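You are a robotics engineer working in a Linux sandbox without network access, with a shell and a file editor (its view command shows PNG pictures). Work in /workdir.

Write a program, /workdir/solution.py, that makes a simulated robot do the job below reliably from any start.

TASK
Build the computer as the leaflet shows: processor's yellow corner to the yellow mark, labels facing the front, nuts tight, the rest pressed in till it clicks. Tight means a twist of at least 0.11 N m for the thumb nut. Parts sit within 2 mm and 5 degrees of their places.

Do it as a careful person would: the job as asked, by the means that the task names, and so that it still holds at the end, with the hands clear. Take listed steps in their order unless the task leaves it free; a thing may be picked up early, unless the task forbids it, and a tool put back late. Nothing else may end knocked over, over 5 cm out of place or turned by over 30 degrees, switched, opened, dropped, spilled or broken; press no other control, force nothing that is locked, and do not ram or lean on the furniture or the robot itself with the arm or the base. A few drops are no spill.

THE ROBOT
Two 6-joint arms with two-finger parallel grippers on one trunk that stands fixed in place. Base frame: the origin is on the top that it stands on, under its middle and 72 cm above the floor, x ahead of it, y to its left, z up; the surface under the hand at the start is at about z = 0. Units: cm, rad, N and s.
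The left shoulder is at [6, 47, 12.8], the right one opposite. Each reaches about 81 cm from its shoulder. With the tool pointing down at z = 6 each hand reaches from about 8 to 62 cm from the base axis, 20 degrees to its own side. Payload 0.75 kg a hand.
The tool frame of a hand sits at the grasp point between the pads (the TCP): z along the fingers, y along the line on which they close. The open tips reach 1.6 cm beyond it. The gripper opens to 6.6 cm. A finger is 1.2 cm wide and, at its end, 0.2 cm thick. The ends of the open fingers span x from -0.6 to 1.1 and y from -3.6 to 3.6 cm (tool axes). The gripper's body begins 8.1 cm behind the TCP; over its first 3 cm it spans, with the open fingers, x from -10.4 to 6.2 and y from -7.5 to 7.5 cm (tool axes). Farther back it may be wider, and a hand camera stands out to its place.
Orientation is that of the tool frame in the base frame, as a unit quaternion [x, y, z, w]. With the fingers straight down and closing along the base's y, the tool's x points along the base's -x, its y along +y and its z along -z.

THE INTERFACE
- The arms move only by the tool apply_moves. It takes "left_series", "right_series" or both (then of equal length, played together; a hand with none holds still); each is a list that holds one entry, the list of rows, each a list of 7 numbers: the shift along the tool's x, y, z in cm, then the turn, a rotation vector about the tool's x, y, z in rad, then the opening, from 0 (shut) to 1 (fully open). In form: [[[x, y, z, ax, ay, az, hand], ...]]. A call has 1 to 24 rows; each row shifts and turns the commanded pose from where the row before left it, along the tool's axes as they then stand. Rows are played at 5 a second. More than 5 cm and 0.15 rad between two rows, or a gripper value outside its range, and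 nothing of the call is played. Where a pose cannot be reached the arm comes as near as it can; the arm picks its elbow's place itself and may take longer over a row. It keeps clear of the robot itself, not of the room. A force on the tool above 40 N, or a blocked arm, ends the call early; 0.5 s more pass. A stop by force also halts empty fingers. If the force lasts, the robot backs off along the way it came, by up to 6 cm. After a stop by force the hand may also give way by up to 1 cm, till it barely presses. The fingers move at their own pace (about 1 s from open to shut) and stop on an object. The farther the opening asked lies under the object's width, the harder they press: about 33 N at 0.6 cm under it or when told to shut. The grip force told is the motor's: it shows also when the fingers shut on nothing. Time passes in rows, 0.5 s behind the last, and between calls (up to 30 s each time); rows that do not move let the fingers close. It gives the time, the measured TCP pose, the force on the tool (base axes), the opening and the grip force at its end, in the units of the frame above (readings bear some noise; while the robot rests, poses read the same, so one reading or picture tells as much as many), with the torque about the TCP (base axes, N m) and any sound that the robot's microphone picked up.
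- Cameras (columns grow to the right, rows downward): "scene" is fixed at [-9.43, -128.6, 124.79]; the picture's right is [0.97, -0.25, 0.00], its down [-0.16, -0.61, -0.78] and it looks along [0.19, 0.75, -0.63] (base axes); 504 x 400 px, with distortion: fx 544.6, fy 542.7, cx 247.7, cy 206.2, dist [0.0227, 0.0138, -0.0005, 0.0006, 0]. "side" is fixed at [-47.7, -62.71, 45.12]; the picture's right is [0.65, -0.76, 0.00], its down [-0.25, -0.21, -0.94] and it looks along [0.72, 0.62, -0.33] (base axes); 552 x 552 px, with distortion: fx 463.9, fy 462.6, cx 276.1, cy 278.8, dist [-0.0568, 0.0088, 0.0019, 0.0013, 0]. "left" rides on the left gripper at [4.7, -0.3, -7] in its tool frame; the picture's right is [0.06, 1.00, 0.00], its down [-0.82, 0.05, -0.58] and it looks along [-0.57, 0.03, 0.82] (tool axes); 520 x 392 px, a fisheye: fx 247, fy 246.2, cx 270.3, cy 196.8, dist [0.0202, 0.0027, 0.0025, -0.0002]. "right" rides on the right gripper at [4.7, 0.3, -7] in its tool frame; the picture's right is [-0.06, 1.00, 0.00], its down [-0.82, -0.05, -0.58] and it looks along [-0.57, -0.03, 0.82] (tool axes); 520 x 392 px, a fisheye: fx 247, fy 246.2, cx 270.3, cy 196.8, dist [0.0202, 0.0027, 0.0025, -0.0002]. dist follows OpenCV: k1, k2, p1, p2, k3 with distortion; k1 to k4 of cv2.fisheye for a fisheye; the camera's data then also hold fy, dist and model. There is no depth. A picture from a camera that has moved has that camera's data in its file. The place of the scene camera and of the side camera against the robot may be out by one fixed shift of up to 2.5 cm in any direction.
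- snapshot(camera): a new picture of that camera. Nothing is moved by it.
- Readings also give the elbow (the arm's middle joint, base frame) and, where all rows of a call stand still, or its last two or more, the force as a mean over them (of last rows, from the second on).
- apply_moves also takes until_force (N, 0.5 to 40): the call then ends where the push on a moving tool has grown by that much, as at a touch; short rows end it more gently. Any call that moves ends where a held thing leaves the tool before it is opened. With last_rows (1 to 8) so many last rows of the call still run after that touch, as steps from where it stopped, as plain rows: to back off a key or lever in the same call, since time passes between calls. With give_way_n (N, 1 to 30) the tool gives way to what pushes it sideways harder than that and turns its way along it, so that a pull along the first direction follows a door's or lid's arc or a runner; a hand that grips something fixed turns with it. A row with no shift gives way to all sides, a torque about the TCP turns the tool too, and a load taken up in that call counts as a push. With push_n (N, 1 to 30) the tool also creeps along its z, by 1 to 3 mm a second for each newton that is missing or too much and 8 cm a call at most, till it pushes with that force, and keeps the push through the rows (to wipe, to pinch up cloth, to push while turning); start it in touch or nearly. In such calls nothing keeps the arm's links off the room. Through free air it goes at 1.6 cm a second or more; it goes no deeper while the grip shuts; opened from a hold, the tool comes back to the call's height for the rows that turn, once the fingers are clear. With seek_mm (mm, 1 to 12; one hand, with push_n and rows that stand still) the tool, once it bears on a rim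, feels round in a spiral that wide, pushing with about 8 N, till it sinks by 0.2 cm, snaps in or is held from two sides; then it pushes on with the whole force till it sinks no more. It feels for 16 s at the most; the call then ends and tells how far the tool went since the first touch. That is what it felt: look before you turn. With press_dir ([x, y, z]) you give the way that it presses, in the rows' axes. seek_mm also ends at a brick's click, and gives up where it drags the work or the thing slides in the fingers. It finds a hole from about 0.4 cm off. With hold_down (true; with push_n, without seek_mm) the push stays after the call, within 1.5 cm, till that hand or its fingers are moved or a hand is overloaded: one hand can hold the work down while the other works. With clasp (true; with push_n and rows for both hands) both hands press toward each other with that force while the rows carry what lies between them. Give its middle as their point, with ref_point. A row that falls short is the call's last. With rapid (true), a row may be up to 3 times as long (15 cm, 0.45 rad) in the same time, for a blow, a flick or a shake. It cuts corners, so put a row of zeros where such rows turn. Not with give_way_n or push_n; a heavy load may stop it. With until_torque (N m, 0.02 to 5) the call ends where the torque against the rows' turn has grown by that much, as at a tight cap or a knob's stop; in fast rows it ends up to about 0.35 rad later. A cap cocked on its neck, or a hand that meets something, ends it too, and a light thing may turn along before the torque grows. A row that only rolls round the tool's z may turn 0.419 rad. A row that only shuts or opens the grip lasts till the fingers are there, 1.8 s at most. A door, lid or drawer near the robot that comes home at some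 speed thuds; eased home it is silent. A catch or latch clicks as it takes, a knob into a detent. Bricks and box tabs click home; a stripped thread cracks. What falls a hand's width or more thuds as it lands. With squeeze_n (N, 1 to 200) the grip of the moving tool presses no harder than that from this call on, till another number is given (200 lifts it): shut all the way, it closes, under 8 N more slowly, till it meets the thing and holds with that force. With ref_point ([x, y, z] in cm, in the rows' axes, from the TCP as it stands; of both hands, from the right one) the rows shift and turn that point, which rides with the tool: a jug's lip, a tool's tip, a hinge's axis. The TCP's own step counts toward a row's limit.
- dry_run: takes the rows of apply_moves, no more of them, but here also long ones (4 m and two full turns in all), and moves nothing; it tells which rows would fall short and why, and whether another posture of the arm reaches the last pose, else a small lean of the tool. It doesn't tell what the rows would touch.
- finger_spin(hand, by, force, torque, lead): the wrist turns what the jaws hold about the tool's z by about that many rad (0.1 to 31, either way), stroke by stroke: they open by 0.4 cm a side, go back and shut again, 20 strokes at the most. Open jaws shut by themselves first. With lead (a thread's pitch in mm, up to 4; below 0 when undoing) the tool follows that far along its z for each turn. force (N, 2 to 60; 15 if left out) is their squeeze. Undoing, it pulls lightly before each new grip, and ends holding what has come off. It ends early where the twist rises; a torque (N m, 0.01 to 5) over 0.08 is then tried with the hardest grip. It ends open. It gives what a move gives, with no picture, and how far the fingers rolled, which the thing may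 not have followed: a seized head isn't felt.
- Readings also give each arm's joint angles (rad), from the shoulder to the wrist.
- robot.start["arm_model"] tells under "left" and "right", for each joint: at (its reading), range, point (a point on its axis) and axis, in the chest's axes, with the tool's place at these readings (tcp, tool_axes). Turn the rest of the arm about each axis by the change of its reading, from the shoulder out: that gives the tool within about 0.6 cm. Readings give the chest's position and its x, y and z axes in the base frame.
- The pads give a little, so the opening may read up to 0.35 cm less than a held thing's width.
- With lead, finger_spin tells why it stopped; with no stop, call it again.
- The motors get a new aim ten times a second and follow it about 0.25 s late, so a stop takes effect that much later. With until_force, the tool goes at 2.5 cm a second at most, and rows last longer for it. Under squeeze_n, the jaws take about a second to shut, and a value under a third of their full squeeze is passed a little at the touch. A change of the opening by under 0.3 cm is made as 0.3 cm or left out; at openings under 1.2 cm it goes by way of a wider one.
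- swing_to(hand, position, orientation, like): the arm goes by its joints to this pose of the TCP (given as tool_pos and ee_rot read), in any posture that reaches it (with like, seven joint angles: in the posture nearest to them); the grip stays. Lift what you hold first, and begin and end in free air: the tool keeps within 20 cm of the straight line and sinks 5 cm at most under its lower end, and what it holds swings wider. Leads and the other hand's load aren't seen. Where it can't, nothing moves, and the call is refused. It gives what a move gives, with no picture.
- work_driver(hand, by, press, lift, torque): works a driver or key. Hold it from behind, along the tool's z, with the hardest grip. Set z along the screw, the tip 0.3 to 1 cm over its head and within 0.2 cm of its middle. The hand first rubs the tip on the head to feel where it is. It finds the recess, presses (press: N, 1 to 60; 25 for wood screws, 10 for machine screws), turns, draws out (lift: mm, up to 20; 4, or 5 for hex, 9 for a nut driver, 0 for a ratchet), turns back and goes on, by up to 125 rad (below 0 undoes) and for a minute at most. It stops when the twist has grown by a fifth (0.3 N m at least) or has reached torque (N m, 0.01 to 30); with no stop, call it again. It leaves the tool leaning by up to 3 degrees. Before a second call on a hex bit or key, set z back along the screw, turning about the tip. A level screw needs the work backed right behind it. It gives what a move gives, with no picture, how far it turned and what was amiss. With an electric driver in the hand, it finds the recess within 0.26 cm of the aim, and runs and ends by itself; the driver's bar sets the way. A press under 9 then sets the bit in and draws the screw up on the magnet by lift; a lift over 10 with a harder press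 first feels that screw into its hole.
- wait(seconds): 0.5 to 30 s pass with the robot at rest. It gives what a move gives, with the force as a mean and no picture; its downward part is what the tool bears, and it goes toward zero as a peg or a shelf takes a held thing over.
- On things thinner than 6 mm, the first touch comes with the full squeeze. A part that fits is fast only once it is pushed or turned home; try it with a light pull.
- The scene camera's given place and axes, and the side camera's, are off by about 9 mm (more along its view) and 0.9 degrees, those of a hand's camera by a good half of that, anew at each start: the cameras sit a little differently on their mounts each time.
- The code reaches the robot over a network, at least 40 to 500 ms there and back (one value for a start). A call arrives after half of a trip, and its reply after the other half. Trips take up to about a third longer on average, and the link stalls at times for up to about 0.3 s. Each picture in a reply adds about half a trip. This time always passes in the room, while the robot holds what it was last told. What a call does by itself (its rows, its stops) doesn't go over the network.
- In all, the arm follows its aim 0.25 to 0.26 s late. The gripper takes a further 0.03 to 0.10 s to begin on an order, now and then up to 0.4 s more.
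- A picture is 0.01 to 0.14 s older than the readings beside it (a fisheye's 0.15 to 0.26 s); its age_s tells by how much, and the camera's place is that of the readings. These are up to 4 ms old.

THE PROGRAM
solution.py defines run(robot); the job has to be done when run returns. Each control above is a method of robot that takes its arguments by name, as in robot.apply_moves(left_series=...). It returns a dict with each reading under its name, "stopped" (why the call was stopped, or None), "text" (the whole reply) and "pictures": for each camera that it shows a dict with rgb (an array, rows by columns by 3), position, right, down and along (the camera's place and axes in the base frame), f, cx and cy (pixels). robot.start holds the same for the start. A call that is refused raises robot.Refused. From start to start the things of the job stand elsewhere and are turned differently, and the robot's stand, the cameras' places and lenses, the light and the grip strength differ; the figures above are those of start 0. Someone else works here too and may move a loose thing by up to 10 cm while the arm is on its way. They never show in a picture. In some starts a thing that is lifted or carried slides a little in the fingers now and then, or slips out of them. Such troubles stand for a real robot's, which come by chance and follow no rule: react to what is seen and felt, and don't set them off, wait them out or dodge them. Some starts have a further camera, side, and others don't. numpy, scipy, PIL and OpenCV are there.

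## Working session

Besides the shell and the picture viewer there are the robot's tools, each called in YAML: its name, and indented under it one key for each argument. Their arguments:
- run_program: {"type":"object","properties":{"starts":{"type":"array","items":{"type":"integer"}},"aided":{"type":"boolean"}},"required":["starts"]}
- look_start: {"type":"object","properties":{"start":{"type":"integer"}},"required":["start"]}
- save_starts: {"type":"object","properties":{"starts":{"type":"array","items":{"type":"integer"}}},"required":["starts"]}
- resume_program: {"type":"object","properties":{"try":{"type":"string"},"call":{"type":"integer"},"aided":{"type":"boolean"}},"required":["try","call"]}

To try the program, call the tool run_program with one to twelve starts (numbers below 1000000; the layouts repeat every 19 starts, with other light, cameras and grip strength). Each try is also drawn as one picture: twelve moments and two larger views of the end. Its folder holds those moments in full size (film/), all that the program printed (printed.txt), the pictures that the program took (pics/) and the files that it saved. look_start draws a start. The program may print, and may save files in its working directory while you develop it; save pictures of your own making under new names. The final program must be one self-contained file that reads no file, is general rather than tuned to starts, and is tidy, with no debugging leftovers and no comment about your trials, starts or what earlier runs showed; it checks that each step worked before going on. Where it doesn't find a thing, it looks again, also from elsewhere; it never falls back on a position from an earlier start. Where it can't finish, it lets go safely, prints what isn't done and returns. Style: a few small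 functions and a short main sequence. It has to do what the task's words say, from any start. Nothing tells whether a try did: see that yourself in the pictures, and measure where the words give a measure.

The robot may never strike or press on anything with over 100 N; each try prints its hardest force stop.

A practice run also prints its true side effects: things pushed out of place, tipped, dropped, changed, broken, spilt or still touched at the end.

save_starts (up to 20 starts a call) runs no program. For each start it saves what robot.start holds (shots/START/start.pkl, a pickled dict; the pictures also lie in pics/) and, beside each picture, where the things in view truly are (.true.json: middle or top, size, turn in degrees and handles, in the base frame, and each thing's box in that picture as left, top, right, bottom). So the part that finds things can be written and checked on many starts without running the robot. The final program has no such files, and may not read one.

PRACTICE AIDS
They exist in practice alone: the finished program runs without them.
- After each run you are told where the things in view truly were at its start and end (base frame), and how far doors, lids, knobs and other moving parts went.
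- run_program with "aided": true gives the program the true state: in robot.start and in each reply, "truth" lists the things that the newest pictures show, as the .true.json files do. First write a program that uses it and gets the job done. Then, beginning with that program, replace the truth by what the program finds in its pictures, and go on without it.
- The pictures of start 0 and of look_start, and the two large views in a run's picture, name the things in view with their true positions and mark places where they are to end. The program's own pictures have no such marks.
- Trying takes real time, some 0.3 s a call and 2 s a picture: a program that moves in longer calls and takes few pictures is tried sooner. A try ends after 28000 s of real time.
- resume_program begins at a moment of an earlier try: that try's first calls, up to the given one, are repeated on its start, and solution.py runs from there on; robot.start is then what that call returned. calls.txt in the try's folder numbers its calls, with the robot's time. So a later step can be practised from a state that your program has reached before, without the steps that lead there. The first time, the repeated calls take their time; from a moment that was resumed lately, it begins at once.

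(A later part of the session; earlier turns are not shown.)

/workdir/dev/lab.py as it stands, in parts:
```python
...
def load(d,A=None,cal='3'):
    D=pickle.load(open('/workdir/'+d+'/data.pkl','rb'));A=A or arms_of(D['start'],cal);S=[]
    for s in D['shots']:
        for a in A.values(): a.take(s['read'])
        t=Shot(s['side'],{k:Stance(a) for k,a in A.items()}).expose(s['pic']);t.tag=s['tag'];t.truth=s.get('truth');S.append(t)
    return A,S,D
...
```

View /workdir/runs/083_start230/film.png

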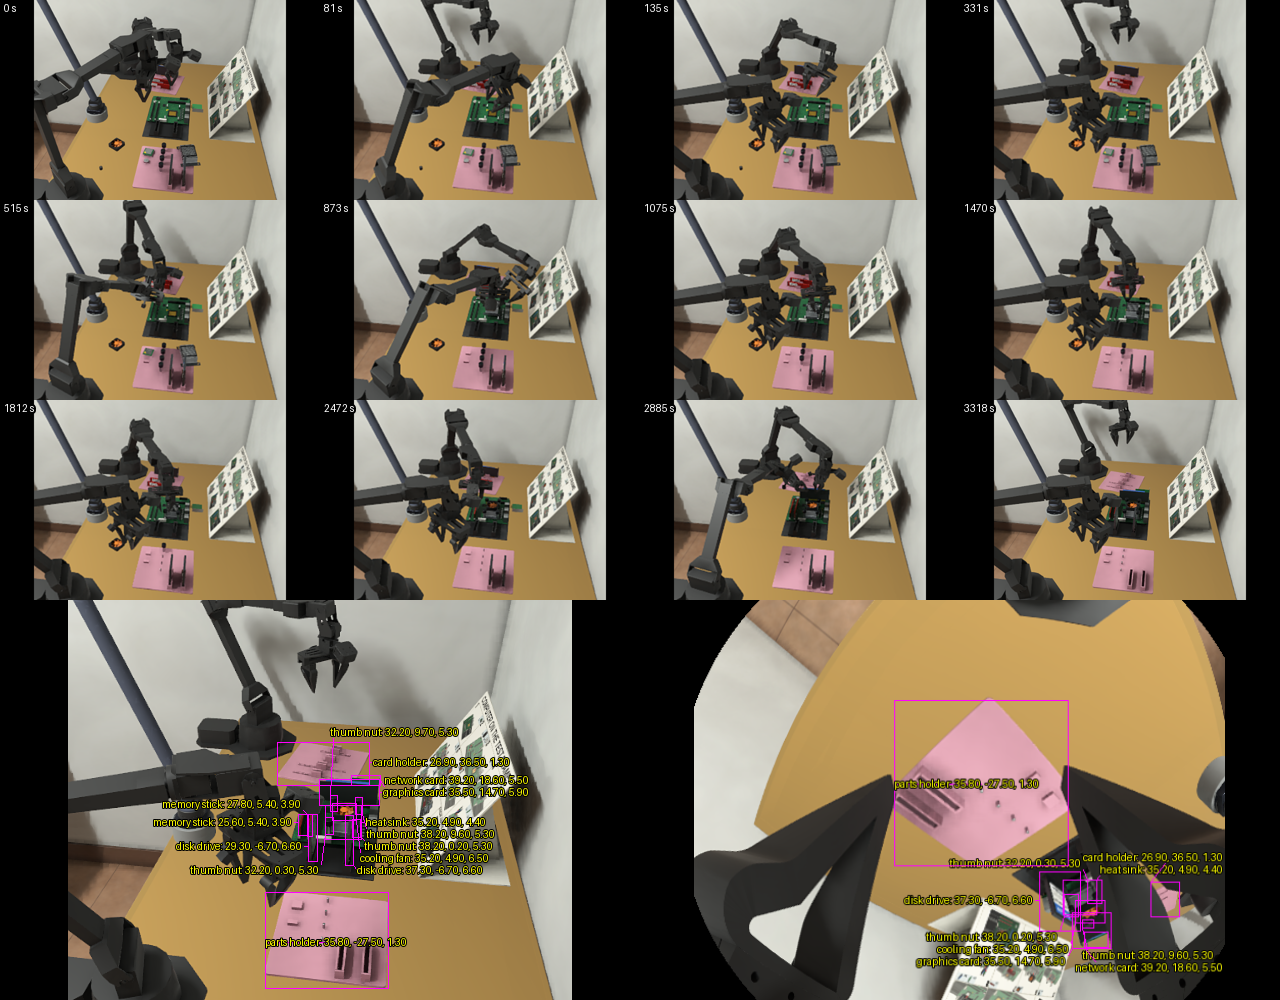

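```bash
cd /workdir; cat > dev/v10.py <<'EOF'
import sys,cv2,json,numpy as np,glob,os
def proj(meta,p):
    d=np.array(p)-np.array(meta['position'])
    x,y,z=[d@np.array(meta[k]) for k in('right','down','along')]
    r=np.hypot(x,y); th=np.arctan2(r,z); k=meta['dist']
    t=th*(1+k[0]*th**2+k[1]*th**4+k[2]*th**6+k[3]*th**8)
    return meta['cx']+meta['f']*t*x/r, meta['cy']+meta.get('fy',meta['f'])*t*y/r, np.linalg.norm(d), th
run=sys.argv[1]; p=[float(v) for v in sys.argv[2].split(',')]; lo,hi=int(sys.argv[3]),int(sys.argv[4]); out=sys.argv[5]; size=float(sys.argv[6])
ims=[]
for f in sorted(glob.glob(f'/workdir/runs/{run}/pics/*.png'),key=lambda f:int(os.path.basename(f).split('_')[0])):
    n=os.path.basename(f)[:-4]
    if not lo<=int(n.split('_')[0])<=hi or n.split('_')[1] not in('left','right'): continue
    j=f[:-4]+'.json'
    if not os.path.exists(j): continue
    m=json.load(open(j))
    m.setdefault('f',m.get('fx'))
    u,v,d,th=proj(m,p)
    if d>17 or not(30<u<490 and 30<v<362): continue
    im=cv2.imread(f); h=int(247*size/d)
    c=cv2.getRectSubPix(im,(2*h,2*h),(float(u),float(v)))
    c=cv2.resize((255*(c/255.)**.7).astype(np.uint8)[::-1,::-1],(260,260),interpolation=cv2.INTER_CUBIC)
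    cv2.putText(c,n,(2,14),0,.5,(0,255,255),1); ims.append(c)
print(len(ims))
if len(ims)>15: ims=[ims[int(i)] for i in np.linspace(0,len(ims)-1,15)]
while len(ims)%5: ims.append(ims[0]*0)
cv2.imwrite(out,np.vstack([np.hstack(ims[i:i+5]) for i in range(0,len(ims),5)]))
EOF
ls runs/083_start230/pics | grep json | head -3; cat runs/083_start230/pics/194_left.json | head -c 700; echo
python dev/v10.py 083_start230 25.5,14.0,2.6 330 1724 tmp/a.png 3.5; python dev/v10.py 081_start217 25.5,14.0,2.6 190 345 tmp/b.png 3.5; python dev/v10.py 082_start224 30.3,-0.2,2.5 225 345 tmp/c.png 4.5; sed -n 195,230p runs/081_start217/calls.txt | tr '\n' ';'
```

```text
000_left.json
000_right.json
000_scene.json
{"position": [25.2, 17.88, 15.45], "right": [0.9952, 0.0921, -0.0329], "down": [0.0938, -0.8033, 0.5881], "along": [0.0276, -0.5883, -0.8082], "f": 247.0, "cx": 270.3, "cy": 196.8, "fy": 246.2, "dist": [0.0202, 0.0027, 0.0025, -0.0002], "model": "fisheye", "age_s": 0.23}
6
8
6
195 433.2 s apply_moves;196 434.4 s apply_moves;197 435.5 s apply_moves;198 436.6 s apply_moves;199 437.7 s apply_moves;200 438.8 s apply_moves;201 440.0 s apply_moves;202 441.1 s apply_moves;203 442.2 s apply_moves;204 443.3 s apply_moves;205 444.5 s apply_moves;206 445.6 s apply_moves;207 447.1 s apply_moves;208 450.5 s apply_moves;209 454.1 s apply_moves;210 455.4 s wait;211 455.6 s snapshot;212 461.6 s apply_moves;213 465.7 s apply_moves;214 466.9 s wait;215 467.2 s snapshot;216 471.1 s apply_moves;217 476.6 s apply_moves;218 479.2 s apply_moves;219 480.5 s apply_moves;220 481.7 s wait;221 481.9 s snapshot;222 484.1 s apply_moves;223 485.4 s apply_moves;224 486.5 s apply_moves;225 487.6 s apply_moves;226 488.8 s apply_moves;227 489.9 s apply_moves;228 491.2 s apply_moves;229 493.1 s apply_moves;230 494.4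 s wait;
```

View /workdir/tmp/a.png

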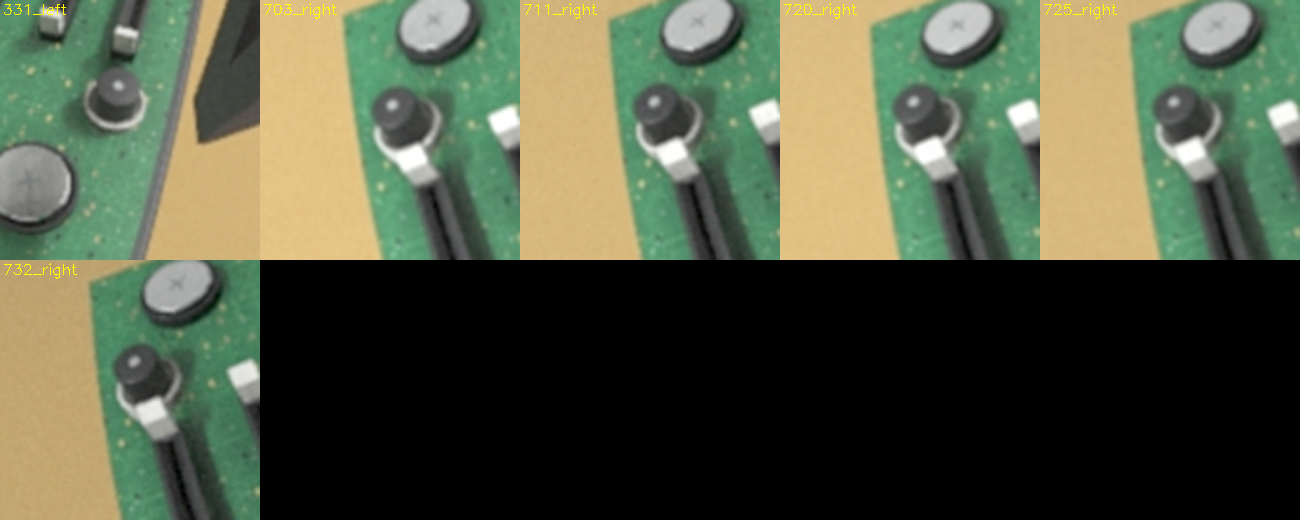

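View /workdir/tmp/b.png

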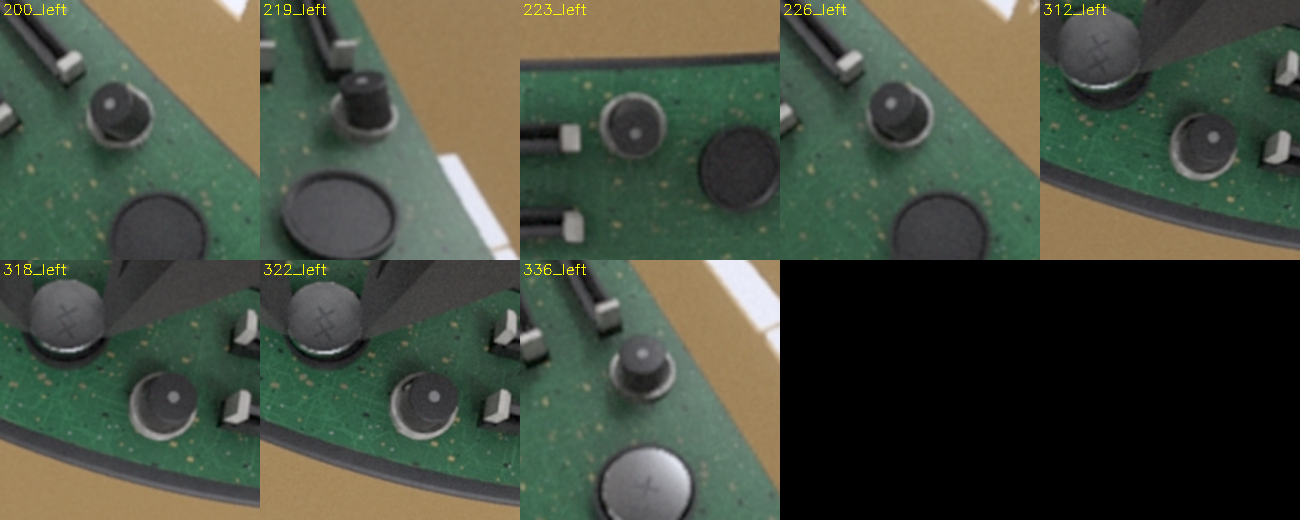

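View /workdir/tmp/c.png

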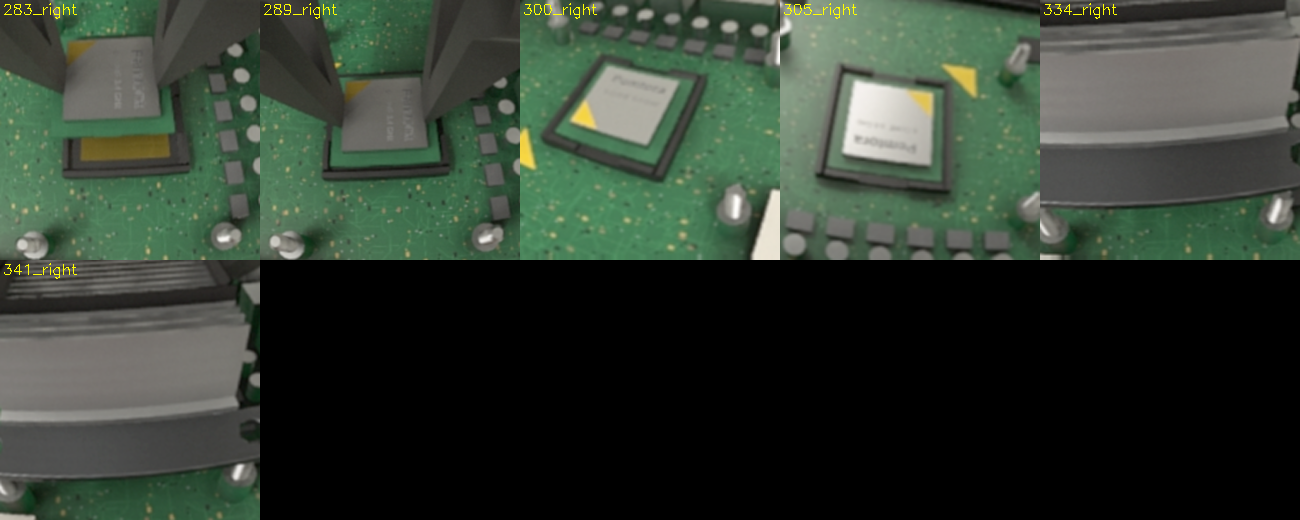

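```bash
cd /workdir; for r in runs/08[123]_start*; do cmp solution.py $r/solution.py && echo same $r; done; grep -n "^import\|^from" solution.py; grep -n -i "open(\|imread\|imwrite\|np.load\|np.save\|truth\|dbg\|TODO" solution.py; grep -n "print(" solution.py; grep -c -i "slipped\|left the tool" runs/08[123]_start*/printed.txt
```

```text
same runs/081_start217
same runs/081_start218
same runs/081_start219
same runs/081_start221
same runs/082_start222
same runs/082_start224
same runs/082_start225
same runs/082_start226
same runs/083_start227
same runs/083_start228
same runs/083_start230
same runs/083_start231
7:import contextlib
8:import functools
9:import itertools
10:import re
12:import cv2
13:import numpy as np
14:from scipy.spatial import ConvexHull
15:from scipy.spatial.transform import Rotation
2084:        print(f"{part.name}: pressed, but no click was heard")
2241:            print(f"{part.name}: trying again, as {trouble}")
2293:        print("All parts are built in.")
2295:        print(f"Stopping, as {trouble}. Not built in: {', '.join(part.name for part in cell.parts if part not in cell.built)}.")
runs/081_start217/printed.txt:0
runs/081_start218/printed.txt:0
runs/081_start219/printed.txt:0
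runs/081_start221/printed.txt:0
runs/082_start222/printed.txt:0
runs/082_start224/printed.txt:0
runs/082_start225/printed.txt:3
runs/082_start226/printed.txt:0
runs/083_start227/printed.txt:1
runs/083_start228/printed.txt:0
runs/083_start230/printed.txt:0
runs/083_start231/printed.txt:0
```

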